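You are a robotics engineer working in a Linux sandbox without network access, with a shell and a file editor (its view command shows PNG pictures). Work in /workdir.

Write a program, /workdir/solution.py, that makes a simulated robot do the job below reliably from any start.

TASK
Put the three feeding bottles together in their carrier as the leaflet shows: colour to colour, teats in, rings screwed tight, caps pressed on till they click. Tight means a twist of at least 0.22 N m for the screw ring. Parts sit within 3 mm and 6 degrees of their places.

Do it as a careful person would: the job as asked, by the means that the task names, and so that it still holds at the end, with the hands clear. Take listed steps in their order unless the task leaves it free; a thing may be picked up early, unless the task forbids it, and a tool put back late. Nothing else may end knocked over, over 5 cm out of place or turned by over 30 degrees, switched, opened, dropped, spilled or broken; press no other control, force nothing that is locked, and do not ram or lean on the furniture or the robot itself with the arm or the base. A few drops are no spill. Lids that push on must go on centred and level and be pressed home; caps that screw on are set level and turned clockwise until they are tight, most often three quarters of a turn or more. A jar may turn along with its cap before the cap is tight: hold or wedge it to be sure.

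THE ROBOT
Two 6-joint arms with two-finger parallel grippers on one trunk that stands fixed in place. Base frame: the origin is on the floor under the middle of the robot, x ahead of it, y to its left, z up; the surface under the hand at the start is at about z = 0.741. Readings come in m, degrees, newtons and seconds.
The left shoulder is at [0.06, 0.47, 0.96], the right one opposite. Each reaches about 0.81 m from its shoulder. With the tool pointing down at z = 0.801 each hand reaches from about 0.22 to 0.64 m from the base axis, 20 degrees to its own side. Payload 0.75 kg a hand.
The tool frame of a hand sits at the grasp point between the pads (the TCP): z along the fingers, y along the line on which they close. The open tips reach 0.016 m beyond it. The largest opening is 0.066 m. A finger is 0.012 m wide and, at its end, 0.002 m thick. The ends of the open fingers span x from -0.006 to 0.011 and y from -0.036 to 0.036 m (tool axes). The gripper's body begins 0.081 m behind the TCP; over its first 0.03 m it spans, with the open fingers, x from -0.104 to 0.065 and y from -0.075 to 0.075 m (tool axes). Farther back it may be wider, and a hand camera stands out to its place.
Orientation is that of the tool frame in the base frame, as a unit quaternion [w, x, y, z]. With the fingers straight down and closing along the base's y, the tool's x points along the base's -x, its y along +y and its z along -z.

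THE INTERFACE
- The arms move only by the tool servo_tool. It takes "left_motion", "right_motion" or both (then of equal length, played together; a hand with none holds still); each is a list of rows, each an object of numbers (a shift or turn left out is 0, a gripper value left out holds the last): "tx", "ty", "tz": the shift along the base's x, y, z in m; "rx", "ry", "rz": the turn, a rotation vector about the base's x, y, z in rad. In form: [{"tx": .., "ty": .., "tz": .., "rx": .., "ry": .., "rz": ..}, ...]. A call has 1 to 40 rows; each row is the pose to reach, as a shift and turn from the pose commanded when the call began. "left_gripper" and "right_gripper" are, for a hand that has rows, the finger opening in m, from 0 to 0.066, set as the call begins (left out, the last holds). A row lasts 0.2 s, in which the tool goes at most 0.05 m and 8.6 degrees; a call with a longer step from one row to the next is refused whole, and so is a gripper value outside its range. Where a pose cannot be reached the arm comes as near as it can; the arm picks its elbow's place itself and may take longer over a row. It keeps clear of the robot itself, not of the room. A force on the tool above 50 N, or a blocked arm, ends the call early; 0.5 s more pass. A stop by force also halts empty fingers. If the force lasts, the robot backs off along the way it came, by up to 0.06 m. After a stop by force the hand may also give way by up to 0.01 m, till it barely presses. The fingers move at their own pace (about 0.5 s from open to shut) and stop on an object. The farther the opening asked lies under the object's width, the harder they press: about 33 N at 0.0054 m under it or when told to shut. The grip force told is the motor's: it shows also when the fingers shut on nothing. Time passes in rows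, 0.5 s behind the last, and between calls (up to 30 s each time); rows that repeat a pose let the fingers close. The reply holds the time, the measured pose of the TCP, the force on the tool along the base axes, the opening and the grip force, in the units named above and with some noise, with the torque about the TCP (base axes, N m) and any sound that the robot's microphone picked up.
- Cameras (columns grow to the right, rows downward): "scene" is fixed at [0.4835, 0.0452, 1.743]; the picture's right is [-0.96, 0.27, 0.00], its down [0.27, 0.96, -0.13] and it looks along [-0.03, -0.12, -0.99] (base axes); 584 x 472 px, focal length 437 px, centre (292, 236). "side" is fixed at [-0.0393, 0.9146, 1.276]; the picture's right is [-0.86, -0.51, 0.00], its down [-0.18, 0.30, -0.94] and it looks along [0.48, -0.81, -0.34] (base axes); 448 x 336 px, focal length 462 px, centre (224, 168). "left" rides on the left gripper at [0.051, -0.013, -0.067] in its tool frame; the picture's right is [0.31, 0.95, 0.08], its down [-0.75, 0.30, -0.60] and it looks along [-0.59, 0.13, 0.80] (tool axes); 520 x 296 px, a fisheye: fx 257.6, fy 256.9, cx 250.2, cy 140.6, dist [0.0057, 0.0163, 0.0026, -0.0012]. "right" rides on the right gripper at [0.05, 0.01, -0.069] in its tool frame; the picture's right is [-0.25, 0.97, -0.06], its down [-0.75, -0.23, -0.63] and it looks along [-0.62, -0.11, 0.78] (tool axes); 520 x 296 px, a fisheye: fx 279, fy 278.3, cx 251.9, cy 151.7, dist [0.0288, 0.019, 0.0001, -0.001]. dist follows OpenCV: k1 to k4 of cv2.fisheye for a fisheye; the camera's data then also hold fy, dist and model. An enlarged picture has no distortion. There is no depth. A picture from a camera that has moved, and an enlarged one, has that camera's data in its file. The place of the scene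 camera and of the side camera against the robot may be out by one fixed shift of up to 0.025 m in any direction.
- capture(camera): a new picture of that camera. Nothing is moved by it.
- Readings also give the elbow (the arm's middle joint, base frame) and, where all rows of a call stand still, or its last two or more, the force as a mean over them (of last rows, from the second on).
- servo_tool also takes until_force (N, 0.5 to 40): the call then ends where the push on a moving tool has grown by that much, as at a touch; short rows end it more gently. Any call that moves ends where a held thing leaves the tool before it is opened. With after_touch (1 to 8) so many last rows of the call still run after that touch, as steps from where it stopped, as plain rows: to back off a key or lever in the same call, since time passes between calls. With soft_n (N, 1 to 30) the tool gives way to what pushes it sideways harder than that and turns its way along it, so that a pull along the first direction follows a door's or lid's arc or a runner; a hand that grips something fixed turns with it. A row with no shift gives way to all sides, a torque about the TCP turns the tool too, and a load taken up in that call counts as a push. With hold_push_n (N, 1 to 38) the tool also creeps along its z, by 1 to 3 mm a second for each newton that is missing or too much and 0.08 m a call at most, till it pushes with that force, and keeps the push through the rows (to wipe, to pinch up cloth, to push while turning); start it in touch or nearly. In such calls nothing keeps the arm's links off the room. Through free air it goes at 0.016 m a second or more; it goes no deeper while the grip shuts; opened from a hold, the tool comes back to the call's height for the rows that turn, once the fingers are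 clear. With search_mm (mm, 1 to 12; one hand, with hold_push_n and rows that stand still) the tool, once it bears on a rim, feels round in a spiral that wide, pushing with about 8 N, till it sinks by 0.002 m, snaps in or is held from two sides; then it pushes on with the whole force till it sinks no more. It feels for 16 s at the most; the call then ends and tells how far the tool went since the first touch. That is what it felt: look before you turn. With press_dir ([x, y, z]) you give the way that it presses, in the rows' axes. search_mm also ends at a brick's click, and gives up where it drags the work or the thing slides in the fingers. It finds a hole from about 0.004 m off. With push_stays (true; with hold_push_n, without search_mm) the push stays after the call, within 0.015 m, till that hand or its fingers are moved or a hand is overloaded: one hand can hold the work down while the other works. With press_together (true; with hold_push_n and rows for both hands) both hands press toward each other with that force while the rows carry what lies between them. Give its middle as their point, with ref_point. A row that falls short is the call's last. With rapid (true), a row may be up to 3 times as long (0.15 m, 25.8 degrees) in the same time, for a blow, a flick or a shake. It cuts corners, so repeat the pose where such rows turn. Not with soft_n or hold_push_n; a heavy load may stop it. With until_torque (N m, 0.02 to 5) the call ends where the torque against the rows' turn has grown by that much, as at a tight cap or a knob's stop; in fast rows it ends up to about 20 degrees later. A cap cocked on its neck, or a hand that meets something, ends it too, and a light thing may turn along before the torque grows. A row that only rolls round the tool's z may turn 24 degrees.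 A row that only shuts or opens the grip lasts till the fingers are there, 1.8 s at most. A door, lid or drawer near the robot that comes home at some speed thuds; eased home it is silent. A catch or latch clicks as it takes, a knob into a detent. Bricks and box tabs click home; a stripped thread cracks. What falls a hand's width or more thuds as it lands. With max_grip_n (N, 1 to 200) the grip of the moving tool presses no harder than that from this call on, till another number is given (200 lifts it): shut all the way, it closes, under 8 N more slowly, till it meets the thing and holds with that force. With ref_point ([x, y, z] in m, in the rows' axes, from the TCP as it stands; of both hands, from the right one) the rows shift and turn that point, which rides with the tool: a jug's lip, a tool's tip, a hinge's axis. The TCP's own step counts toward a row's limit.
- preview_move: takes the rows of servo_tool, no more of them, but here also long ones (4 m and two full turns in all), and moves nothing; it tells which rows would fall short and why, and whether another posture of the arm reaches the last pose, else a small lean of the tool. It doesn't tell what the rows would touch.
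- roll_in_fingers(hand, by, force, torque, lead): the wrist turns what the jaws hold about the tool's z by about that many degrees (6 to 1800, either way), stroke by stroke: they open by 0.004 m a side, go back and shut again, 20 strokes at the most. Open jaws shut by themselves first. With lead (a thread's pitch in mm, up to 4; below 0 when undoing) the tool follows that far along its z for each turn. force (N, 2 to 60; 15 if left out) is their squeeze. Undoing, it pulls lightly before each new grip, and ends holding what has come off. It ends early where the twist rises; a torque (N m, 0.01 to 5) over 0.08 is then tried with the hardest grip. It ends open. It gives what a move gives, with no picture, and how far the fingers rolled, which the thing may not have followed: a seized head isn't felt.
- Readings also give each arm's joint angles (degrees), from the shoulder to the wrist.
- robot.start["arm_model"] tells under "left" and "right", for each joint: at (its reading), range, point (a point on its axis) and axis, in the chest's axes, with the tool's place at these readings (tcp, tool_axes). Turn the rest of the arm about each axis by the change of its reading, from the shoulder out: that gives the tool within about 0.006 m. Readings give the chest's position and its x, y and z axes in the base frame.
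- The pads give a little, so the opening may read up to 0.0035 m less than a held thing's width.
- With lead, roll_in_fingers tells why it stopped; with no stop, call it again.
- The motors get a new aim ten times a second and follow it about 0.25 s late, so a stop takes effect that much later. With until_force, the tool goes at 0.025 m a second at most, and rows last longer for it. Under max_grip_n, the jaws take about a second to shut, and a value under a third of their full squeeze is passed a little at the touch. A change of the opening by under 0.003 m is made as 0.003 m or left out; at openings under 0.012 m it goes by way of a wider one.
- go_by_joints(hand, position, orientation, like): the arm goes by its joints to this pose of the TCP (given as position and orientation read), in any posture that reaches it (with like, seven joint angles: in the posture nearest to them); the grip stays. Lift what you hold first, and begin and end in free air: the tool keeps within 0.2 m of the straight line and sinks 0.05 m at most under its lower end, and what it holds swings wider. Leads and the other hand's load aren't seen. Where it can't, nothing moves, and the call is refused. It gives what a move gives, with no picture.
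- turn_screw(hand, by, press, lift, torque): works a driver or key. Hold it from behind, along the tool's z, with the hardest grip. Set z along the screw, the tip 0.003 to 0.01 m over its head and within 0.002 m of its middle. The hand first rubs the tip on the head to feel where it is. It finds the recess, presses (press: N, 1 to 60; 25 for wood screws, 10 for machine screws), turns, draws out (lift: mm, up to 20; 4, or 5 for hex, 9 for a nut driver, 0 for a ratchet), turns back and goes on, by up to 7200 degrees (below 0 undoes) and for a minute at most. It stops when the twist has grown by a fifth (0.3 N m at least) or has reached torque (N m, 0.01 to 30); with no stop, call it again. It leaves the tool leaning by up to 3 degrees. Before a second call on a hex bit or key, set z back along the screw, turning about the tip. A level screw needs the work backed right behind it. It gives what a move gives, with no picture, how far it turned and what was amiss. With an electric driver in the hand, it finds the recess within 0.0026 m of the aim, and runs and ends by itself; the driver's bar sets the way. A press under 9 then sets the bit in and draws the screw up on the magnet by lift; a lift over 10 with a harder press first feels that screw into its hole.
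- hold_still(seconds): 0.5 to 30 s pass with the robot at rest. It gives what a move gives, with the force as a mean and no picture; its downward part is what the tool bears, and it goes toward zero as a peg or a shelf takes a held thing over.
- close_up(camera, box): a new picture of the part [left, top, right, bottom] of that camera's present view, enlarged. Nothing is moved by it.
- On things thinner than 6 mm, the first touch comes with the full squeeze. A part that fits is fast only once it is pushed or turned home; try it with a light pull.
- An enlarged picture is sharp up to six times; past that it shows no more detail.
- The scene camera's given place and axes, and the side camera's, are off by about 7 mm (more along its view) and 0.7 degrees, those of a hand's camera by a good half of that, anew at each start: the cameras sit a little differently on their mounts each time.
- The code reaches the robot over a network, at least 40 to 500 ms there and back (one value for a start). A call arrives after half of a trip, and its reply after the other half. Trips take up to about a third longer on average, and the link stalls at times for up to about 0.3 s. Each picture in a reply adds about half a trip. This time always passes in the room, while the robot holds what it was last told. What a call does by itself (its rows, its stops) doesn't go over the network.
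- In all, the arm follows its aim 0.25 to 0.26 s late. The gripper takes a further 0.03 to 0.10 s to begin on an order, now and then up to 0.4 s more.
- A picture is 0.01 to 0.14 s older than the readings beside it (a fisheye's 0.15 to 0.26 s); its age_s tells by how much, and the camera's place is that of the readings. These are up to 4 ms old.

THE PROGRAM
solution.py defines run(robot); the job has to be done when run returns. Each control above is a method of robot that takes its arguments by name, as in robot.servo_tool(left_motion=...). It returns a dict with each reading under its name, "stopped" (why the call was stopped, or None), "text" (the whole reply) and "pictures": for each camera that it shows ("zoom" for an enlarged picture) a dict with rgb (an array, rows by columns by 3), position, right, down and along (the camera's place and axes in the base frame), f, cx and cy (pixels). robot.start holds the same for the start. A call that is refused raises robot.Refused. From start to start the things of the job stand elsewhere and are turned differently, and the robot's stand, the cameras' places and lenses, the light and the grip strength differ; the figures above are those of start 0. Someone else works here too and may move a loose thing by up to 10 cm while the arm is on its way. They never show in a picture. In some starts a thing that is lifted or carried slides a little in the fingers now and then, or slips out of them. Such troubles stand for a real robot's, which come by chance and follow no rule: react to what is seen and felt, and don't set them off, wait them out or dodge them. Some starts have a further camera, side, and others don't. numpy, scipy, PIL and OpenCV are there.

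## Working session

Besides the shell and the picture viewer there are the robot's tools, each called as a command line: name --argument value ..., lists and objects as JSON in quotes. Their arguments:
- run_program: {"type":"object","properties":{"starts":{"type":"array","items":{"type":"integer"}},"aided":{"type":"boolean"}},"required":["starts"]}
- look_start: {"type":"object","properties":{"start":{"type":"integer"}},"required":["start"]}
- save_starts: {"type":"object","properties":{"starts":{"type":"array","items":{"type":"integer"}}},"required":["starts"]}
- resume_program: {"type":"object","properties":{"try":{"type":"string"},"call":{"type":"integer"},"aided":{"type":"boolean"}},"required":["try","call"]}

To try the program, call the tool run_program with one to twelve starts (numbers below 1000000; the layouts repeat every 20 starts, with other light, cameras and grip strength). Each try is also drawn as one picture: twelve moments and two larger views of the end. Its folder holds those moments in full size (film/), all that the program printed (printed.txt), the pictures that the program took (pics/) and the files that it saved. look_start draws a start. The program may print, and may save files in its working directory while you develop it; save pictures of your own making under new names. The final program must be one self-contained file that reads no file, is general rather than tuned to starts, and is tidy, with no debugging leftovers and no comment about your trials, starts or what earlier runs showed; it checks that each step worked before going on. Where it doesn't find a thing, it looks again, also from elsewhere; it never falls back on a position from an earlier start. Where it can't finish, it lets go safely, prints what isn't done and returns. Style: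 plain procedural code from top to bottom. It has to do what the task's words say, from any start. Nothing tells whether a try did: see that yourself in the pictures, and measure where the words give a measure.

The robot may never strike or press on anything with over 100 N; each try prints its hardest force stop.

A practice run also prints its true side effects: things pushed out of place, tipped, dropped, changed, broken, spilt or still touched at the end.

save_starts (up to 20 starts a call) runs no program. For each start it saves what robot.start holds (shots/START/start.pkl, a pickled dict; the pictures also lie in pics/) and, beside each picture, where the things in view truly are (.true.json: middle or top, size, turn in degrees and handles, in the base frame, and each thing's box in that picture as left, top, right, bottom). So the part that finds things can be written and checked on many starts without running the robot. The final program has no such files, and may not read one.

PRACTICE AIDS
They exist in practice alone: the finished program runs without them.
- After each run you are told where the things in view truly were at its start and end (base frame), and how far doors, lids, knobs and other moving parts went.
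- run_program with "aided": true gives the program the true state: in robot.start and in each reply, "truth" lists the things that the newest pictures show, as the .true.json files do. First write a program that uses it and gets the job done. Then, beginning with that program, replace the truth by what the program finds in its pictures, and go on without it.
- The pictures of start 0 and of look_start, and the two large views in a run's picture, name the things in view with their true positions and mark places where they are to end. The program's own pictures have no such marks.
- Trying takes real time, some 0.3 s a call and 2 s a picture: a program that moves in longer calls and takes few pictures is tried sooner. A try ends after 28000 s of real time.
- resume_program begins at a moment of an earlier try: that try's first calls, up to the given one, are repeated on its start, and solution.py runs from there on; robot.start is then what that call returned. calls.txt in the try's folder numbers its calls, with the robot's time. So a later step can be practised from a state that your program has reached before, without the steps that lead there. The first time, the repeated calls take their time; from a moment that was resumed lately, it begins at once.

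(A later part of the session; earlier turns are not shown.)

run_program --starts '[209,211,212,213,214,215,217,218,219,100,201,216]' --aided true

```text
start 209: the program ran to its end; ended at 353 s after 135 calls; force stops 0; side effects: none; picture: runs/033_start209/film.png
truly, at the start (base frame, m): bottle carrier middle [0.561, 0.066, 0.761], turned -122.0 degrees; feeding bottle middle [0.522, 0.383, 0.795], turned 50.0 degrees; bottle teat middle [0.441, 0.291, 0.768], turned 110.0 degrees; feeding bottle middle [0.458, 0.351, 0.795], turned -151.0 degrees; bottle teat middle [0.533, 0.285, 0.768], turned -176.0 degrees; feeding bottle middle [0.604, 0.355, 0.795], turned -69.0 degrees; bottle teat middle [0.622, 0.281, 0.768], turned 147.0 degrees; screw ring middle [0.637, -0.084, 0.758], turned 5.0 degrees; teat cap middle [0.491, -0.263, 0.766], turned 98.0 degrees; screw ring middle [0.54, -0.143, 0.758], turned 124.0 degrees; teat cap middle [0.557, -0.22, 0.766], turned -86.0 degrees; screw ring middle [0.464, -0.168, 0.758], turned 75.0 degrees; teat cap middle [0.66, -0.182, 0.766], turned 163.0 degrees; ring drying tray middle [0.558, -0.172, 0.75], turned -76.0 degrees; bottle drying tray middle [0.53, 0.324, 0.75], turned -87.0 degrees
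truly, at the end (base frame, m): bottle carrier middle [0.561, 0.066, 0.761], turned -122.0 degrees; feeding bottle middle [0.522, 0.383, 0.795], turned 50.0 degrees; bottle teat middle [0.441, 0.291, 0.768], turned 110.0 degrees; feeding bottle middle [0.458, 0.351, 0.795], turned -151.0 degrees; bottle teat middle [0.533, 0.285, 0.768], turned -176.0 degrees; feeding bottle middle [0.604, 0.355, 0.795], turned -69.0 degrees; bottle teat middle [0.622, 0.281, 0.768], turned 147.0 degrees; screw ring middle [0.637, -0.084, 0.758], turned 5.0 degrees; teat cap middle [0.491, -0.263, 0.766], turned 98.0 degrees; screw ring middle [0.54, -0.143, 0.758], turned 124.0 degrees; teat cap middle [0.557, -0.22, 0.766], turned -86.0 degrees; screw ring middle [0.464, -0.168, 0.758], turned 75.0 degrees; teat cap middle [0.66, -0.182, 0.766], turned 163.0 degrees
Setback: the left hand's pictures don't match the scene camera's
Setback: the left hand's pictures don't match the scene camera's
Setback: the left hand's pictures don't match the scene camera's
Setback: the left hand's pictures don't match the scene camera's
Setback: the left hand's pictures don't match the scene camera's
Setback: the left hand's pictures don't match the scene camera's
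Not done: pink bottle, blue bottle, green bottle, pink teat, blue teat, green teat, pink ring, blue ring, green ring, pink cap, bl
cpu 79 s, calls 136

start 211: the program crashed; ended at 335 s after 127 calls; force stops 0; side effects: none; picture: runs/033_start211/film.png
truly, at the start (base frame, m): bottle carrier middle [0.517, 0.031, 0.75], turned 100.0 degrees; feeding bottle middle [0.56, 0.354, 0.783], turned 167.0 degrees; bottle teat middle [0.459, 0.222, 0.756], turned -171.0 degrees; feeding bottle middle [0.419, 0.334, 0.783], turned 83.0 degrees; bottle teat middle [0.511, 0.271, 0.756], turned -32.0 degrees; feeding bottle middle [0.486, 0.338, 0.783], turned -16.0 degrees; bottle teat middle [0.609, 0.271, 0.756], turned 22.0 degrees; screw ring middle [0.504, -0.214, 0.746], turned 59.0 degrees; teat cap middle [0.656, -0.299, 0.754], turned 18.0 degrees; screw ring middle [0.653, -0.19, 0.746], turned -179.0 degrees; teat cap middle [0.499, -0.296, 0.754], turned 1.0 degrees; screw ring middle [0.564, -0.186, 0.746], turned -56.0 degrees; teat cap middle [0.568, -0.282, 0.754], turned -161.0 degrees; ring drying tray middle [0.589, -0.238, 0.738], turned -89.0 degrees
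truly, at the end (base frame, m): bottle carrier middle [0.298, 0.007, 0.75], turned 101.0 degrees; feeding bottle middle [0.56, 0.354, 0.783], turned 167.0 degrees; bottle teat middle [0.459, 0.222, 0.756], turned -171.0 degrees; feeding bottle middle [0.419, 0.334, 0.783], turned 83.0 degrees; bottle teat middle [0.511, 0.271, 0.756], turned -32.0 degrees; feeding bottle middle [0.486, 0.338, 0.783], turned -16.0 degrees; bottle teat middle [0.609, 0.271, 0.756], turned 22.0 degrees; screw ring middle [0.504, -0.214, 0.746], turned 59.0 degrees; teat cap middle [0.656, -0.299, 0.754], turned 18.0 degrees; screw ring middle [0.653, -0.19, 0.746], turned -179.0 degrees; teat cap middle [0.499, -0.296, 0.754], turned 1.0 degrees; screw ring middle [0.564, -0.186, 0.746], turned -56.0 degrees; teat cap middle [0.568, -0.282, 0.754], turned -161.0 degrees; bottle drying tray middle [0.508, 0.303, 0.738], turned -73.0 degrees
Setback: the left hand's pictures don't match the scene camera's
Setback: the left hand's pictures don't match the scene camera's
Setback: the left hand's pictures don't match the scene camera's
cpu 73 s, calls 128
Traceback (most recent call last):
  File "solution.py", line 1830, in run
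    _run(proxy)
    ~~~~^^^^^^^
  File "solution.py", line 1739, in run
    work(job)
    ~~~~^^^^^
  File "solution.py", line 1700, in work
    calibrate(job, views, CARRIER_LOOKS)
    ~~~~~~~~~^^^^^^^^^^^^^^^^^^^^^^^^^^^
  File "solution.py", line 1286, in calibrate
    adjust(job, job.views + views)
    ~~~~~~^^^^^^^^^^^^^^^^^^^^^^^^
  File "solution.py", line 847, in adjust
    column = first_thing + 3 * things.index(line.thing)
                               ~~~~~~~~~~~~^^^^^^^^^^^^
ValueError: The truth value of an array with more than one element is ambiguous. Use a.any() or a.all()

start 212: the program crashed; ended at 171 s after 64 calls; force stops 0; side effects: none; picture: runs/033_start212/film.png
truly, at the start (base frame, m): bottle carrier middle [0.508, 0.025, 0.752], turned 175.0 degrees; feeding bottle middle [0.573, 0.355, 0.784], turned 158.0 degrees; bottle teat middle [0.422, 0.221, 0.759], turned -142.0 degrees; feeding bottle middle [0.411, 0.335, 0.784], turned -49.0 degrees; bottle teat middle [0.488, 0.22, 0.759], turned 114.0 degrees; feeding bottle middle [0.503, 0.335, 0.784], turned 144.0 degrees; bottle teat middle [0.585, 0.261, 0.759], turned -87.0 degrees; screw ring middle [0.464, -0.17, 0.749], turned 174.0 degrees; teat cap middle [0.538, -0.275, 0.757], turned -84.0 degrees; screw ring middle [0.547, -0.186, 0.749], turned -14.0 degrees; teat cap middle [0.642, -0.293, 0.757], turned -174.0 degrees; screw ring middle [0.639, -0.166, 0.749], turned -158.0 degrees; teat cap middle [0.482, -0.257, 0.757], turned -82.0 degrees; ring drying tray middle [0.557, -0.23, 0.741], turned -88.0 degrees; bottle drying tray middle [0.505, 0.281, 0.741], turned -85.0 degrees
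truly, at the end (base frame, m): bottle carrier middle [0.327, 0.018, 0.752], turned 130.0 degrees; feeding bottle middle [0.573, 0.355, 0.784], turned 158.0 degrees; bottle teat middle [0.422, 0.221, 0.759], turned -142.0 degrees; feeding bottle middle [0.411, 0.335, 0.784], turned -49.0 degrees; bottle teat middle [0.488, 0.22, 0.759], turned 114.0 degrees; feeding bottle middle [0.503, 0.335, 0.784], turned 144.0 degrees; bottle teat middle [0.585, 0.261, 0.759], turned -87.0 degrees; screw ring middle [0.464, -0.17, 0.749], turned 174.0 degrees; teat cap middle [0.538, -0.275, 0.757], turned -84.0 degrees; screw ring middle [0.547, -0.186, 0.749], turned -14.0 degrees; teat cap middle [0.642, -0.293, 0.757], turned -174.0 degrees; screw ring middle [0.639, -0.166, 0.749], turned -158.0 degrees; teat cap middle [0.482, -0.257, 0.757], turned -82.0 degrees; bottle drying tray middle [0.505, 0.281, 0.741], turned -85.0 degrees
cpu 34 s, calls 65
Traceback (most recent call last):
  File "solution.py", line 1830, in run
    _run(proxy)
    ~~~~^^^^^^^
  File "solution.py", line 1739, in run
    work(job)
    ~~~~^^^^^
  File "solution.py", line 1700, in work
    calibrate(job, views, CARRIER_LOOKS)
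    ~~~~~~~~~^^^^^^^^^^^^^^^^^^^^^^^^^^^
  File "solution.py", line 1286, in calibrate
    adjust(job, job.views + views)
    ~~~~~~^^^^^^^^^^^^^^^^^^^^^^^^
  File "solution.py", line 847, in adjust
    column = first_thing + 3 * things.index(line.thing)
                               ~~~~~~~~~~~~^^^^^^^^^^^^
ValueError: The truth value of an array with more than one element is ambiguous. Use a.any() or a.all()

start 213: the program crashed; ended at 161 s after 63 calls; force stops 0; side effects: none; picture: runs/033_start213/film.png
truly, at the start (base frame, m): bottle carrier middle [0.529, 0.072, 0.769], turned 107.0 degrees; feeding bottle middle [0.439, 0.385, 0.805], turned 134.0 degrees; bottle teat middle [0.363, 0.254, 0.776], turned 144.0 degrees; feeding bottle middle [0.521, 0.399, 0.805], turned 154.0 degrees; bottle teat middle [0.445, 0.294, 0.776], turned -73.0 degrees; feeding bottle middle [0.364, 0.361, 0.805], turned -102.0 degrees; bottle teat middle [0.52, 0.286, 0.776], turned 1.0 degrees; screw ring middle [0.485, -0.186, 0.765], turned 178.0 degrees; teat cap middle [0.678, -0.232, 0.774], turned 177.0 degrees; screw ring middle [0.665, -0.162, 0.765], turned 78.0 degrees; teat cap middle [0.498, -0.275, 0.774], turned -95.0 degrees; screw ring middle [0.576, -0.166, 0.765], turned -16.0 degrees; teat cap middle [0.599, -0.236, 0.774], turned 40.0 degrees; bottle drying tray middle [0.449, 0.324, 0.756], turned -79.0 degrees
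truly, at the end (base frame, m): bottle carrier middle [0.321, 0.011, 0.769], turned 122.0 degrees; feeding bottle middle [0.439, 0.385, 0.805], turned 134.0 degrees; bottle teat middle [0.363, 0.254, 0.776], turned 144.0 degrees; feeding bottle middle [0.521, 0.399, 0.805], turned 154.0 degrees; bottle teat middle [0.445, 0.294, 0.776], turned -73.0 degrees; feeding bottle middle [0.364, 0.361, 0.805], turned -102.0 degrees; bottle teat middle [0.52, 0.286, 0.776], turned 1.0 degrees; screw ring middle [0.485, -0.186, 0.765], turned 178.0 degrees; teat cap middle [0.678, -0.232, 0.774], turned 177.0 degrees; screw ring middle [0.665, -0.162, 0.765], turned 78.0 degrees; teat cap middle [0.498, -0.275, 0.774], turned -95.0 degrees; screw ring middle [0.576, -0.166, 0.765], turned -16.0 degrees; teat cap middle [0.599, -0.236, 0.774], turned 40.0 degrees; bottle drying tray middle [0.449, 0.324, 0.756], turned -79.0 degrees
cpu 35 s, calls 64
Traceback (most recent call last):
  File "solution.py", line 1830, in run
    _run(proxy)
    ~~~~^^^^^^^
  File "solution.py", line 1739, in run
    work(job)
    ~~~~^^^^^
  File "solution.py", line 1700, in work
    calibrate(job, views, CARRIER_LOOKS)
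    ~~~~~~~~~^^^^^^^^^^^^^^^^^^^^^^^^^^^
  File "solution.py", line 1286, in calibrate
    adjust(job, job.views + views)
    ~~~~~~^^^^^^^^^^^^^^^^^^^^^^^^
  File "solution.py", line 847, in adjust
    column = first_thing + 3 * things.index(line.thing)
                               ~~~~~~~~~~~~^^^^^^^^^^^^
ValueError: The truth value of an array with more than one element is ambiguous. Use a.any() or a.all()

start 214: the program crashed; ended at 209 s after 89 calls; force stops 0; side effects: none; picture: runs/033_start214/film.png
truly, at the start (base frame, m): bottle carrier middle [0.517, -0.069, 0.765], turned 153.0 degrees; feeding bottle middle [0.562, 0.187, 0.798], turned -118.0 degrees; bottle teat middle [0.452, 0.136, 0.772], turned 121.0 degrees; feeding bottle middle [0.474, 0.205, 0.798], turned 42.0 degrees; bottle teat middle [0.519, 0.1, 0.772], turned -20.0 degrees; feeding bottle middle [0.647, 0.157, 0.798], turned 146.0 degrees; bottle teat middle [0.615, 0.098, 0.772], turned 129.0 degrees; screw ring middle [0.443, -0.305, 0.762], turned -111.0 degrees; teat cap middle [0.439, -0.378, 0.77], turned -164.0 degrees; screw ring middle [0.522, -0.29, 0.762], turned -51.0 degrees; teat cap middle [0.535, -0.391, 0.77], turned -161.0 degrees; screw ring middle [0.593, -0.31, 0.762], turned 49.0 degrees; teat cap middle [0.598, -0.399, 0.77], turned -159.0 degrees; bottle drying tray middle [0.552, 0.149, 0.754], turned -103.0 degrees; ring drying tray middle [0.521, -0.339, 0.754], turned -91.0 degrees
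truly, at the end (base frame, m): bottle carrier middle [0.327, 0.017, 0.765], turned 123.0 degrees; feeding bottle middle [0.562, 0.187, 0.798], turned -118.0 degrees; bottle teat middle [0.452, 0.136, 0.772], turned 121.0 degrees; feeding bottle middle [0.474, 0.205, 0.798], turned 42.0 degrees; bottle teat middle [0.519, 0.1, 0.772], turned -20.0 degrees; feeding bottle middle [0.647, 0.157, 0.798], turned 146.0 degrees; bottle teat middle [0.615, 0.098, 0.772], turned 129.0 degrees; screw ring middle [0.443, -0.305, 0.762], turned -111.0 degrees; teat cap middle [0.439, -0.378, 0.77], turned -164.0 degrees; screw ring middle [0.522, -0.29, 0.762], turned -51.0 degrees; teat cap middle [0.535, -0.391, 0.77], turned -161.0 degrees; screw ring middle [0.593, -0.31, 0.762], turned 49.0 degrees; teat cap middle [0.598, -0.399, 0.77], turned -159.0 degrees; ring drying tray middle [0.521, -0.339, 0.754], turned -91.0 degrees
Setback: the left hand's pictures don't match the scene camera's
cpu 51 s, calls 90
Traceback (most recent call last):
  File "solution.py", line 1830, in run
    _run(proxy)
    ~~~~^^^^^^^
  File "solution.py", line 1739, in run
    work(job)
    ~~~~^^^^^
  File "solution.py", line 1700, in work
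    calibrate(job, views, CARRIER_LOOKS)
    ~~~~~~~~~^^^^^^^^^^^^^^^^^^^^^^^^^^^
  File "solution.py", line 1286, in calibrate
    adjust(job, job.views + views)
    ~~~~~~^^^^^^^^^^^^^^^^^^^^^^^^
  File "solution.py", line 847, in adjust
    column = first_thing + 3 * things.index(line.thing)
                               ~~~~~~~~~~~~^^^^^^^^^^^^
ValueError: The truth value of an array with more than one element is ambiguous. Use a.any() or a.all()

start 215: the program crashed; ended at 316 s after 129 calls; force stops 0; side effects: none; picture: runs/033_start215/film.png
truly, at the start (base frame, m): bottle carrier middle [0.501, 0.082, 0.763], turned 80.0 degrees; feeding bottle middle [0.502, 0.387, 0.797], turned 164.0 degrees; bottle teat middle [0.412, 0.309, 0.77], turned -128.0 degrees; feeding bottle middle [0.404, 0.411, 0.797], turned -112.0 degrees; bottle teat middle [0.503, 0.284, 0.77], turned -97.0 degrees; feeding bottle middle [0.576, 0.387, 0.797], turned -121.0 degrees; bottle teat middle [0.559, 0.312, 0.77], turned 136.0 degrees; screw ring middle [0.672, -0.159, 0.76], turned 8.0 degrees; teat cap middle [0.495, -0.208, 0.768], turned -37.0 degrees; screw ring middle [0.529, -0.096, 0.76], turned 79.0 degrees; teat cap middle [0.587, -0.19, 0.768], turned 78.0 degrees; screw ring middle [0.616, -0.133, 0.76], turned -65.0 degrees; teat cap middle [0.671, -0.244, 0.768], turned -50.0 degrees; bottle drying tray middle [0.492, 0.349, 0.751], turned -86.0 degrees
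truly, at the end (base frame, m): bottle carrier middle [0.303, -0.009, 0.763], turned 81.0 degrees; feeding bottle middle [0.502, 0.387, 0.797], turned 164.0 degrees; bottle teat middle [0.412, 0.309, 0.77], turned -128.0 degrees; feeding bottle middle [0.404, 0.411, 0.797], turned -112.0 degrees; bottle teat middle [0.503, 0.284, 0.77], turned -97.0 degrees; feeding bottle middle [0.576, 0.387, 0.797], turned -121.0 degrees; bottle teat middle [0.559, 0.312, 0.77], turned 136.0 degrees; screw ring middle [0.672, -0.159, 0.76], turned 9.0 degrees; teat cap middle [0.495, -0.209, 0.768], turned -37.0 degrees; screw ring middle [0.529, -0.097, 0.76], turned 80.0 degrees; teat cap middle [0.586, -0.191, 0.768], turned 78.0 degrees; screw ring middle [0.615, -0.134, 0.76], turned -64.0 degrees; teat cap middle [0.671, -0.244, 0.768], turned -49.0 degrees; bottle drying tray middle [0.492, 0.349, 0.751], turned -86.0 degrees
Setback: the left hand's pictures don't match the scene camera's
Setback: the left hand's pictures don't match the scene camera's
Setback: the left hand's pictures don't match the scene camera's
cpu 71 s, calls 130
Traceback (most recent call last):
  File "solution.py", line 1830, in run
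    _run(proxy)
    ~~~~^^^^^^^
  File "solution.py", line 1739, in run
    work(job)
    ~~~~^^^^^
  File "solution.py", line 1700, in work
    calibrate(job, views, CARRIER_LOOKS)
    ~~~~~~~~~^^^^^^^^^^^^^^^^^^^^^^^^^^^
  File "solution.py", line 1286, in calibrate
    adjust(job, job.views + views)
    ~~~~~~^^^^^^^^^^^^^^^^^^^^^^^^
  File "solution.py", line 847, in adjust
    column = first_thing + 3 * things.index(line.thing)
                               ~~~~~~~~~~~~^^^^^^^^^^^^
ValueError: The truth value of an array with more than one element is ambiguous. Use a.any() or a.all()

start 217: the program crashed; ended at 151 s after 62 calls; force stops 0; side effects: none; picture: runs/033_start217/film.png
truly, at the start (base frame, m): bottle carrier middle [0.562, -0.027, 0.767], turned 152.0 degrees; feeding bottle middle [0.615, 0.257, 0.801], turned 83.0 degrees; bottle teat middle [0.52, 0.192, 0.774], turned -128.0 degrees; feeding bottle middle [0.54, 0.261, 0.801], turned 24.0 degrees; bottle teat middle [0.585, 0.157, 0.774], turned 96.0 degrees; feeding bottle middle [0.706, 0.192, 0.801], turned -147.0 degrees; bottle teat middle [0.644, 0.122, 0.774], turned -67.0 degrees; screw ring middle [0.451, -0.268, 0.763], turned -154.0 degrees; teat cap middle [0.521, -0.347, 0.772], turned 157.0 degrees; screw ring middle [0.582, -0.258, 0.763], turned -36.0 degrees; teat cap middle [0.44, -0.381, 0.772], turned 71.0 degrees; screw ring middle [0.519, -0.261, 0.763], turned -44.0 degrees; teat cap middle [0.589, -0.359, 0.772], turned 160.0 degrees; ring drying tray middle [0.521, -0.308, 0.755], turned -87.0 degrees; hand towel middle [0.726, 0.807, 1.158], its own corners [[0.698, 0.642, 1.015], [0.766, 0.961, 1.015], [0.751, 0.973, 1.017],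 [0.691, 0.657, 1.017]], 9% lying open
truly, at the end (base frame, m): bottle carrier middle [0.332, 0.016, 0.767], turned 123.0 degrees; feeding bottle middle [0.615, 0.257, 0.801], turned 83.0 degrees; bottle teat middle [0.52, 0.192, 0.774], turned -128.0 degrees; feeding bottle middle [0.54, 0.261, 0.801], turned 24.0 degrees; bottle teat middle [0.585, 0.157, 0.774], turned 96.0 degrees; feeding bottle middle [0.706, 0.192, 0.801], turned -147.0 degrees; bottle teat middle [0.644, 0.122, 0.774], turned -67.0 degrees; screw ring middle [0.451, -0.268, 0.763], turned -154.0 degrees; teat cap middle [0.521, -0.347, 0.772], turned 157.0 degrees; screw ring middle [0.582, -0.258, 0.763], turned -36.0 degrees; teat cap middle [0.44, -0.381, 0.772], turned 71.0 degrees; screw ring middle [0.519, -0.261, 0.763], turned -44.0 degrees; teat cap middle [0.589, -0.359, 0.772], turned 160.0 degrees; ring drying tray middle [0.521, -0.308, 0.755], turned -87.0 degrees
cpu 30 s, calls 63
Traceback (most recent call last):
  File "solution.py", line 1830, in run
    _run(proxy)
    ~~~~^^^^^^^
  File "solution.py", line 1739, in run
    work(job)
    ~~~~^^^^^
  File "solution.py", line 1700, in work
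    calibrate(job, views, CARRIER_LOOKS)
    ~~~~~~~~~^^^^^^^^^^^^^^^^^^^^^^^^^^^
  File "solution.py", line 1286, in calibrate
    adjust(job, job.views + views)
    ~~~~~~^^^^^^^^^^^^^^^^^^^^^^^^
  File "solution.py", line 847, in adjust
    column = first_thing + 3 * things.index(line.thing)
                               ~~~~~~~~~~~~^^^^^^^^^^^^
ValueError: The truth value of an array with more than one element is ambiguous. Use a.any() or a.all()

start 218: the program crashed; ended at 218 s after 88 calls; force stops 0; side effects: none; picture: runs/033_start218/film.png
truly, at the start (base frame, m): bottle carrier middle [0.544, 0.118, 0.764], turned -15.0 degrees; feeding bottle middle [0.513, 0.361, 0.799], turned 5.0 degrees; bottle teat middle [0.439, 0.272, 0.77], turned -173.0 degrees; feeding bottle middle [0.582, 0.388, 0.799], turned -94.0 degrees; bottle teat middle [0.524, 0.26, 0.77], turned -8.0 degrees; feeding bottle middle [0.427, 0.359, 0.799], turned 14.0 degrees; bottle teat middle [0.603, 0.318, 0.77], turned 11.0 degrees; screw ring middle [0.462, -0.148, 0.76], turned 174.0 degrees; teat cap middle [0.641, -0.205, 0.768], turned 75.0 degrees; screw ring middle [0.614, -0.109, 0.76], turned -37.0 degrees; teat cap middle [0.491, -0.254, 0.768], turned -156.0 degrees; screw ring middle [0.558, -0.14, 0.76], turned -102.0 degrees; teat cap middle [0.578, -0.234, 0.768], turned 45.0 degrees; bottle drying tray middle [0.528, 0.328, 0.751], turned -81.0 degrees; ring drying tray middle [0.561, -0.169, 0.751], turned -77.0 degrees
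truly, at the end (base frame, m): bottle carrier middle [0.33, 0.019, 0.764], turned -61.0 degrees; feeding bottle middle [0.513, 0.361, 0.799], turned 5.0 degrees; bottle teat middle [0.439, 0.272, 0.77], turned -173.0 degrees; feeding bottle middle [0.582, 0.388, 0.799], turned -94.0 degrees; bottle teat middle [0.524, 0.26, 0.77], turned -8.0 degrees; feeding bottle middle [0.427, 0.359, 0.799], turned 14.0 degrees; bottle teat middle [0.603, 0.318, 0.77], turned 11.0 degrees; screw ring middle [0.462, -0.148, 0.76], turned 174.0 degrees; teat cap middle [0.641, -0.205, 0.768], turned 75.0 degrees; screw ring middle [0.614, -0.109, 0.76], turned -37.0 degrees; teat cap middle [0.491, -0.254, 0.768], turned -156.0 degrees; screw ring middle [0.558, -0.14, 0.76], turned -102.0 degrees; teat cap middle [0.578, -0.234, 0.768], turned 45.0 degrees; bottle drying tray middle [0.528, 0.328, 0.751], turned -81.0 degrees
Setback: the left hand's pictures don't match the scene camera's
cpu 48 s, calls 89
Traceback (most recent call last):
  File "solution.py", line 1830, in run
    _run(proxy)
    ~~~~^^^^^^^
  File "solution.py", line 1739, in run
    work(job)
    ~~~~^^^^^
  File "solution.py", line 1700, in work
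    calibrate(job, views, CARRIER_LOOKS)
    ~~~~~~~~~^^^^^^^^^^^^^^^^^^^^^^^^^^^
  File "solution.py", line 1286, in calibrate
    adjust(job, job.views + views)
    ~~~~~~^^^^^^^^^^^^^^^^^^^^^^^^
  File "solution.py", line 847, in adjust
    column = first_thing + 3 * things.index(line.thing)
                               ~~~~~~~~~~~~^^^^^^^^^^^^
ValueError: The truth value of an array with more than one element is ambiguous. Use a.any() or a.all()

start 219: the program crashed; ended at 283 s after 109 calls; force stops 0; side effects: none; picture: runs/033_start219/film.png
truly, at the start (base frame, m): bottle carrier middle [0.54, 0.027, 0.755], turned 18.0 degrees; feeding bottle middle [0.557, 0.288, 0.79], turned -21.0 degrees; bottle teat middle [0.456, 0.182, 0.762], turned 169.0 degrees; feeding bottle middle [0.631, 0.262, 0.79], turned -125.0 degrees; bottle teat middle [0.525, 0.195, 0.762], turned 65.0 degrees; feeding bottle middle [0.471, 0.307, 0.79], turned -45.0 degrees; bottle teat middle [0.633, 0.192, 0.762], turned -168.0 degrees; screw ring middle [0.434, -0.21, 0.751], turned 140.0 degrees; teat cap middle [0.493, -0.3, 0.759], turned 110.0 degrees; screw ring middle [0.502, -0.225, 0.751], turned 131.0 degrees; teat cap middle [0.612, -0.302, 0.759], turned 59.0 degrees; screw ring middle [0.593, -0.198, 0.751], turned 125.0 degrees; teat cap middle [0.409, -0.306, 0.759], turned 89.0 degrees; bottle drying tray middle [0.547, 0.233, 0.742], turned -96.0 degrees; ring drying tray middle [0.518, -0.26, 0.742], turned -98.0 degrees
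truly, at the end (base frame, m): bottle carrier middle [0.305, -0.009, 0.755], turned 74.0 degrees; feeding bottle middle [0.557, 0.288, 0.79], turned -21.0 degrees; bottle teat middle [0.456, 0.182, 0.762], turned 169.0 degrees; feeding bottle middle [0.631, 0.262, 0.79], turned -125.0 degrees; bottle teat middle [0.525, 0.195, 0.762], turned 65.0 degrees; feeding bottle middle [0.471, 0.307, 0.79], turned -45.0 degrees; bottle teat middle [0.633, 0.192, 0.762], turned -168.0 degrees; screw ring middle [0.434, -0.21, 0.751], turned 140.0 degrees; teat cap middle [0.493, -0.3, 0.759], turned 110.0 degrees; screw ring middle [0.502, -0.225, 0.751], turned 131.0 degrees; teat cap middle [0.612, -0.302, 0.759], turned 59.0 degrees; screw ring middle [0.593, -0.198, 0.751], turned 125.0 degrees; teat cap middle [0.409, -0.306, 0.759], turned 89.0 degrees; ring drying tray middle [0.518, -0.26, 0.742], turned -98.0 degrees
Setback: the left hand's pictures don't match the scene camera's
Setback: the left hand's pictures don't match the scene camera's
cpu 65 s, calls 110
Traceback (most recent call last):
  File "solution.py", line 1830, in run
    _run(proxy)
    ~~~~^^^^^^^
  File "solution.py", line 1739, in run
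    work(job)
    ~~~~^^^^^
  File "solution.py", line 1700, in work
    calibrate(job, views, CARRIER_LOOKS)
    ~~~~~~~~~^^^^^^^^^^^^^^^^^^^^^^^^^^^
  File "solution.py", line 1286, in calibrate
    adjust(job, job.views + views)
    ~~~~~~^^^^^^^^^^^^^^^^^^^^^^^^
  File "solution.py", line 847, in adjust
    column = first_thing + 3 * things.index(line.thing)
                               ~~~~~~~~~~~~^^^^^^^^^^^^
ValueError: The truth value of an array with more than one element is ambiguous. Use a.any() or a.all()

start 100: the program crashed; ended at 234 s after 87 calls; force stops 0; side effects: none; picture: runs/033_start100/film.png
truly, at the start (base frame, m): bottle carrier middle [0.491, -0.104, 0.758], turned 100.0 degrees; feeding bottle middle [0.442, 0.231, 0.791], turned -113.0 degrees; bottle teat middle [0.444, 0.133, 0.765], turned -44.0 degrees; feeding bottle middle [0.611, 0.226, 0.791], turned 16.0 degrees; bottle teat middle [0.539, 0.132, 0.765], turned -121.0 degrees; feeding bottle middle [0.531, 0.218, 0.791], turned -9.0 degrees; bottle teat middle [0.61, 0.152, 0.765], turned 26.0 degrees; screw ring middle [0.416, -0.263, 0.755], turned 132.0 degrees; teat cap middle [0.459, -0.381, 0.763], turned 7.0 degrees; screw ring middle [0.577, -0.342, 0.755], turned -103.0 degrees; teat cap middle [0.565, -0.402, 0.763], turned 146.0 degrees; screw ring middle [0.485, -0.295, 0.755], turned 117.0 degrees; teat cap middle [0.391, -0.347, 0.763], turned 66.0 degrees; ring drying tray middle [0.488, -0.348, 0.747], turned -107.0 degrees; bottle drying tray middle [0.524, 0.169, 0.747], turned -87.0 degrees; leaflet middle [0.794, -0.117, 0.874], turned -92.0 degrees
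truly, at the end (base frame, m): bottle carrier middle [0.294, -0.015, 0.758], turned 83.0 degrees; feeding bottle middle [0.441, 0.241, 0.791], turned -116.0 degrees; bottle teat middle [0.437, 0.145, 0.765], turned -48.0 degrees; feeding bottle middle [0.61, 0.227, 0.791], turned 12.0 degrees; bottle teat middle [0.532, 0.138, 0.765], turned -124.0 degrees; feeding bottle middle [0.53, 0.224, 0.791], turned -12.0 degrees; bottle teat middle [0.605, 0.154, 0.765], turned 22.0 degrees; screw ring middle [0.416, -0.263, 0.755], turned 132.0 degrees; teat cap middle [0.459, -0.381, 0.763], turned 7.0 degrees; screw ring middle [0.577, -0.342, 0.755], turned -103.0 degrees; teat cap middle [0.565, -0.402, 0.763], turned 146.0 degrees; screw ring middle [0.485, -0.295, 0.755], turned 117.0 degrees; teat cap middle [0.391, -0.347, 0.763], turned 66.0 degrees; ring drying tray middle [0.488, -0.348, 0.747], turned -107.0 degrees
Setback: the left hand's pictures don't match the scene camera's
cpu 44 s, calls 88
Traceback (most recent call last):
  File "solution.py", line 1830, in run
    _run(proxy)
    ~~~~^^^^^^^
  File "solution.py", line 1739, in run
    work(job)
    ~~~~^^^^^
  File "solution.py", line 1700, in work
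    calibrate(job, views, CARRIER_LOOKS)
    ~~~~~~~~~^^^^^^^^^^^^^^^^^^^^^^^^^^^
  File "solution.py", line 1286, in calibrate
    adjust(job, job.views + views)
    ~~~~~~^^^^^^^^^^^^^^^^^^^^^^^^
  File "solution.py", line 847, in adjust
    column = first_thing + 3 * things.index(line.thing)
                               ~~~~~~~~~~~~^^^^^^^^^^^^
ValueError: The truth value of an array with more than one element is ambiguous. Use a.any() or a.all()

start 201: the program crashed; ended at 237 s after 87 calls; force stops 0; side effects: none; picture: runs/033_start201/film.png
truly, at the start (base frame, m): bottle carrier middle [0.569, -0.157, 0.766], turned -97.0 degrees; feeding bottle middle [0.625, 0.15, 0.8], turned 70.0 degrees; bottle teat middle [0.478, 0.07, 0.773], turned 131.0 degrees; feeding bottle middle [0.551, 0.192, 0.8], turned -163.0 degrees; bottle teat middle [0.529, 0.069, 0.773], turned 18.0 degrees; feeding bottle middle [0.463, 0.193, 0.8], turned -171.0 degrees; bottle teat middle [0.608, 0.068, 0.773], turned -70.0 degrees; screw ring middle [0.474, -0.374, 0.762], turned -138.0 degrees; teat cap middle [0.429, -0.445, 0.771], turned -156.0 degrees; screw ring middle [0.404, -0.344, 0.762], turned 164.0 degrees; teat cap middle [0.5, -0.492, 0.771], turned -81.0 degrees; screw ring middle [0.538, -0.403, 0.762], turned 31.0 degrees; teat cap middle [0.377, -0.413, 0.771], turned 74.0 degrees; ring drying tray middle [0.464, -0.423, 0.754], turned -115.0 degrees; hand towel middle [0.653, 0.727, 1.157], its own corners [[0.629, 0.561, 1.014], [0.689, 0.882, 1.015], [0.673, 0.894, 1.016], [0.622, 0.576, 1.016]], 9% lying open; leaflet middle [0.77, -0.224, 0.881], turned -97.0 degrees
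truly, at the end (base frame, m): bottle carrier middle [0.281, -0.01, 0.766], turned -98.0 degrees; feeding bottle middle [0.621, 0.156, 0.8], turned 61.0 degrees; bottle teat middle [0.466, 0.096, 0.773], turned 124.0 degrees; feeding bottle middle [0.553, 0.207, 0.8], turned -170.0 degrees; bottle teat middle [0.515, 0.09, 0.773], turned 10.0 degrees; feeding bottle middle [0.464, 0.217, 0.8], turned -177.0 degrees; bottle teat middle [0.593, 0.077, 0.773], turned -79.0 degrees; screw ring middle [0.474, -0.374, 0.762], turned -138.0 degrees; teat cap middle [0.429, -0.445, 0.771], turned -156.0 degrees; screw ring middle [0.404, -0.344, 0.762], turned 164.0 degrees; teat cap middle [0.5, -0.492, 0.771], turned -81.0 degrees; screw ring middle [0.538, -0.403, 0.762], turned 31.0 degrees; teat cap middle [0.377, -0.413, 0.771], turned 74.0 degrees; ring drying tray middle [0.464, -0.423, 0.754], turned -115.0 degrees
Setback: the left hand's pictures don't match the scene camera's
cpu 47 s, calls 88
Traceback (most recent call last):
  File "solution.py", line 1830, in run
    _run(proxy)
    ~~~~^^^^^^^
  File "solution.py", line 1739, in run
    work(job)
    ~~~~^^^^^
  File "solution.py", line 1700, in work
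    calibrate(job, views, CARRIER_LOOKS)
    ~~~~~~~~~^^^^^^^^^^^^^^^^^^^^^^^^^^^
  File "solution.py", line 1286, in calibrate
    adjust(job, job.views + views)
    ~~~~~~^^^^^^^^^^^^^^^^^^^^^^^^
  File "solution.py", line 847, in adjust
    column = first_thing + 3 * things.index(line.thing)
                               ~~~~~~~~~~~~^^^^^^^^^^^^
ValueError: The truth value of an array with more than one element is ambiguous. Use a.any() or a.all()

start 216: the program crashed; ended at 202 s after 87 calls; force stops 0; side effects: none; picture: runs/033_start216/film.png
truly, at the start (base frame, m): bottle carrier middle [0.536, 0.043, 0.757], turned 175.0 degrees; feeding bottle middle [0.416, 0.324, 0.792], turned 131.0 degrees; bottle teat middle [0.444, 0.2, 0.764], turned 161.0 degrees; feeding bottle middle [0.498, 0.305, 0.792], turned -16.0 degrees; bottle teat middle [0.522, 0.215, 0.764], turned 10.0 degrees; feeding bottle middle [0.598, 0.333, 0.792], turned 29.0 degrees; bottle teat middle [0.583, 0.238, 0.764], turned -36.0 degrees; screw ring middle [0.559, -0.161, 0.753], turned -72.0 degrees; teat cap middle [0.644, -0.285, 0.762], turned 23.0 degrees; screw ring middle [0.498, -0.185, 0.753], turned -161.0 degrees; teat cap middle [0.556, -0.29, 0.762], turned -29.0 degrees; screw ring middle [0.635, -0.194, 0.753], turned -122.0 degrees; teat cap middle [0.49, -0.27, 0.762], turned -90.0 degrees; bottle drying tray middle [0.515, 0.279, 0.744], turned -79.0 degrees
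truly, at the end (base frame, m): bottle carrier middle [0.313, 0.019, 0.757], turned 114.0 degrees; feeding bottle middle [0.416, 0.324, 0.792], turned 131.0 degrees; bottle teat middle [0.444, 0.2, 0.764], turned 161.0 degrees; feeding bottle middle [0.498, 0.305, 0.792], turned -16.0 degrees; bottle teat middle [0.522, 0.215, 0.764], turned 10.0 degrees; feeding bottle middle [0.598, 0.333, 0.792], turned 29.0 degrees; bottle teat middle [0.583, 0.238, 0.764], turned -36.0 degrees; screw ring middle [0.559, -0.161, 0.753], turned -72.0 degrees; teat cap middle [0.644, -0.285, 0.762], turned 23.0 degrees; screw ring middle [0.498, -0.185, 0.753], turned -161.0 degrees; teat cap middle [0.556, -0.29, 0.762], turned -29.0 degrees; screw ring middle [0.635, -0.194, 0.753], turned -122.0 degrees; teat cap middle [0.49, -0.27, 0.762], turned -90.0 degrees; bottle drying tray middle [0.515, 0.279, 0.744], turned -79.0 degrees
Setback: the left hand's pictures don't match the scene camera's
cpu 47 s, calls 88
Traceback (most recent call last):
  File "solution.py", line 1830, in run
    _run(proxy)
    ~~~~^^^^^^^
  File "solution.py", line 1739, in run
    work(job)
    ~~~~^^^^^
  File "solution.py", line 1700, in work
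    calibrate(job, views, CARRIER_LOOKS)
    ~~~~~~~~~^^^^^^^^^^^^^^^^^^^^^^^^^^^
  File "solution.py", line 1286, in calibrate
    adjust(job, job.views + views)
    ~~~~~~^^^^^^^^^^^^^^^^^^^^^^^^
  File "solution.py", line 847, in adjust
    column = first_thing + 3 * things.index(line.thing)
                               ~~~~~~~~~~~~^^^^^^^^^^^^
ValueError: The truth value of an array with more than one element is ambiguous. Use a.any() or a.all()
```

```bash
cd /workdir && ls && wc src/* && cat mk.sh && ls runs | tail -30
```

```text
__pycache__
dev
mk.sh
pics
runs
sb.sh
shots
solution.py
src
src_bak1
src_bak2
src_bak3
start0
v
  275  1429 11231 src/p1_base.py
  200  1231 10149 src/p2_shapes.py
  153  1041  7684 src/p3_fit.py
  177  1213  9715 src/p4_survey.py
   88   563  4658 src/p5_calib.py
  270  1990 15350 src/p6_plan.py
  143   805  6396 src/p7_find.py
  346  2189 16402 src/p8_hands.py
   95   376  3674 src/p9_job.py
 1747 10837 85259 total
#!/bin/bash
# usage: mk.sh "dict(...)"  -> debug build ; mk.sh final
cd /workdir
if [ "$1" = final ]; then cat src/p*.py | grep -v '#D$' > solution.py
else (cat src/p*.py; echo; echo "OPT=dict($1)"; cat dev/log.py) > solution.py; fi
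python3 -m py_compile solution.py && (python3 -m pyflakes solution.py 2>/dev/null | head); wc -l solution.py
026_start103
027_start104
027_start105
027_start106
027_start107
027_start108
028_start0
029_start0
030_start209
030_start210
030_start211
030_start212
030_start213
030_start214
030_start215
030_start217
030_start218
030_start219
033_start100
033_start201
033_start209
033_start211
033_start212
033_start213
033_start214
033_start215
033_start216
033_start217
033_start218
033_start219
```

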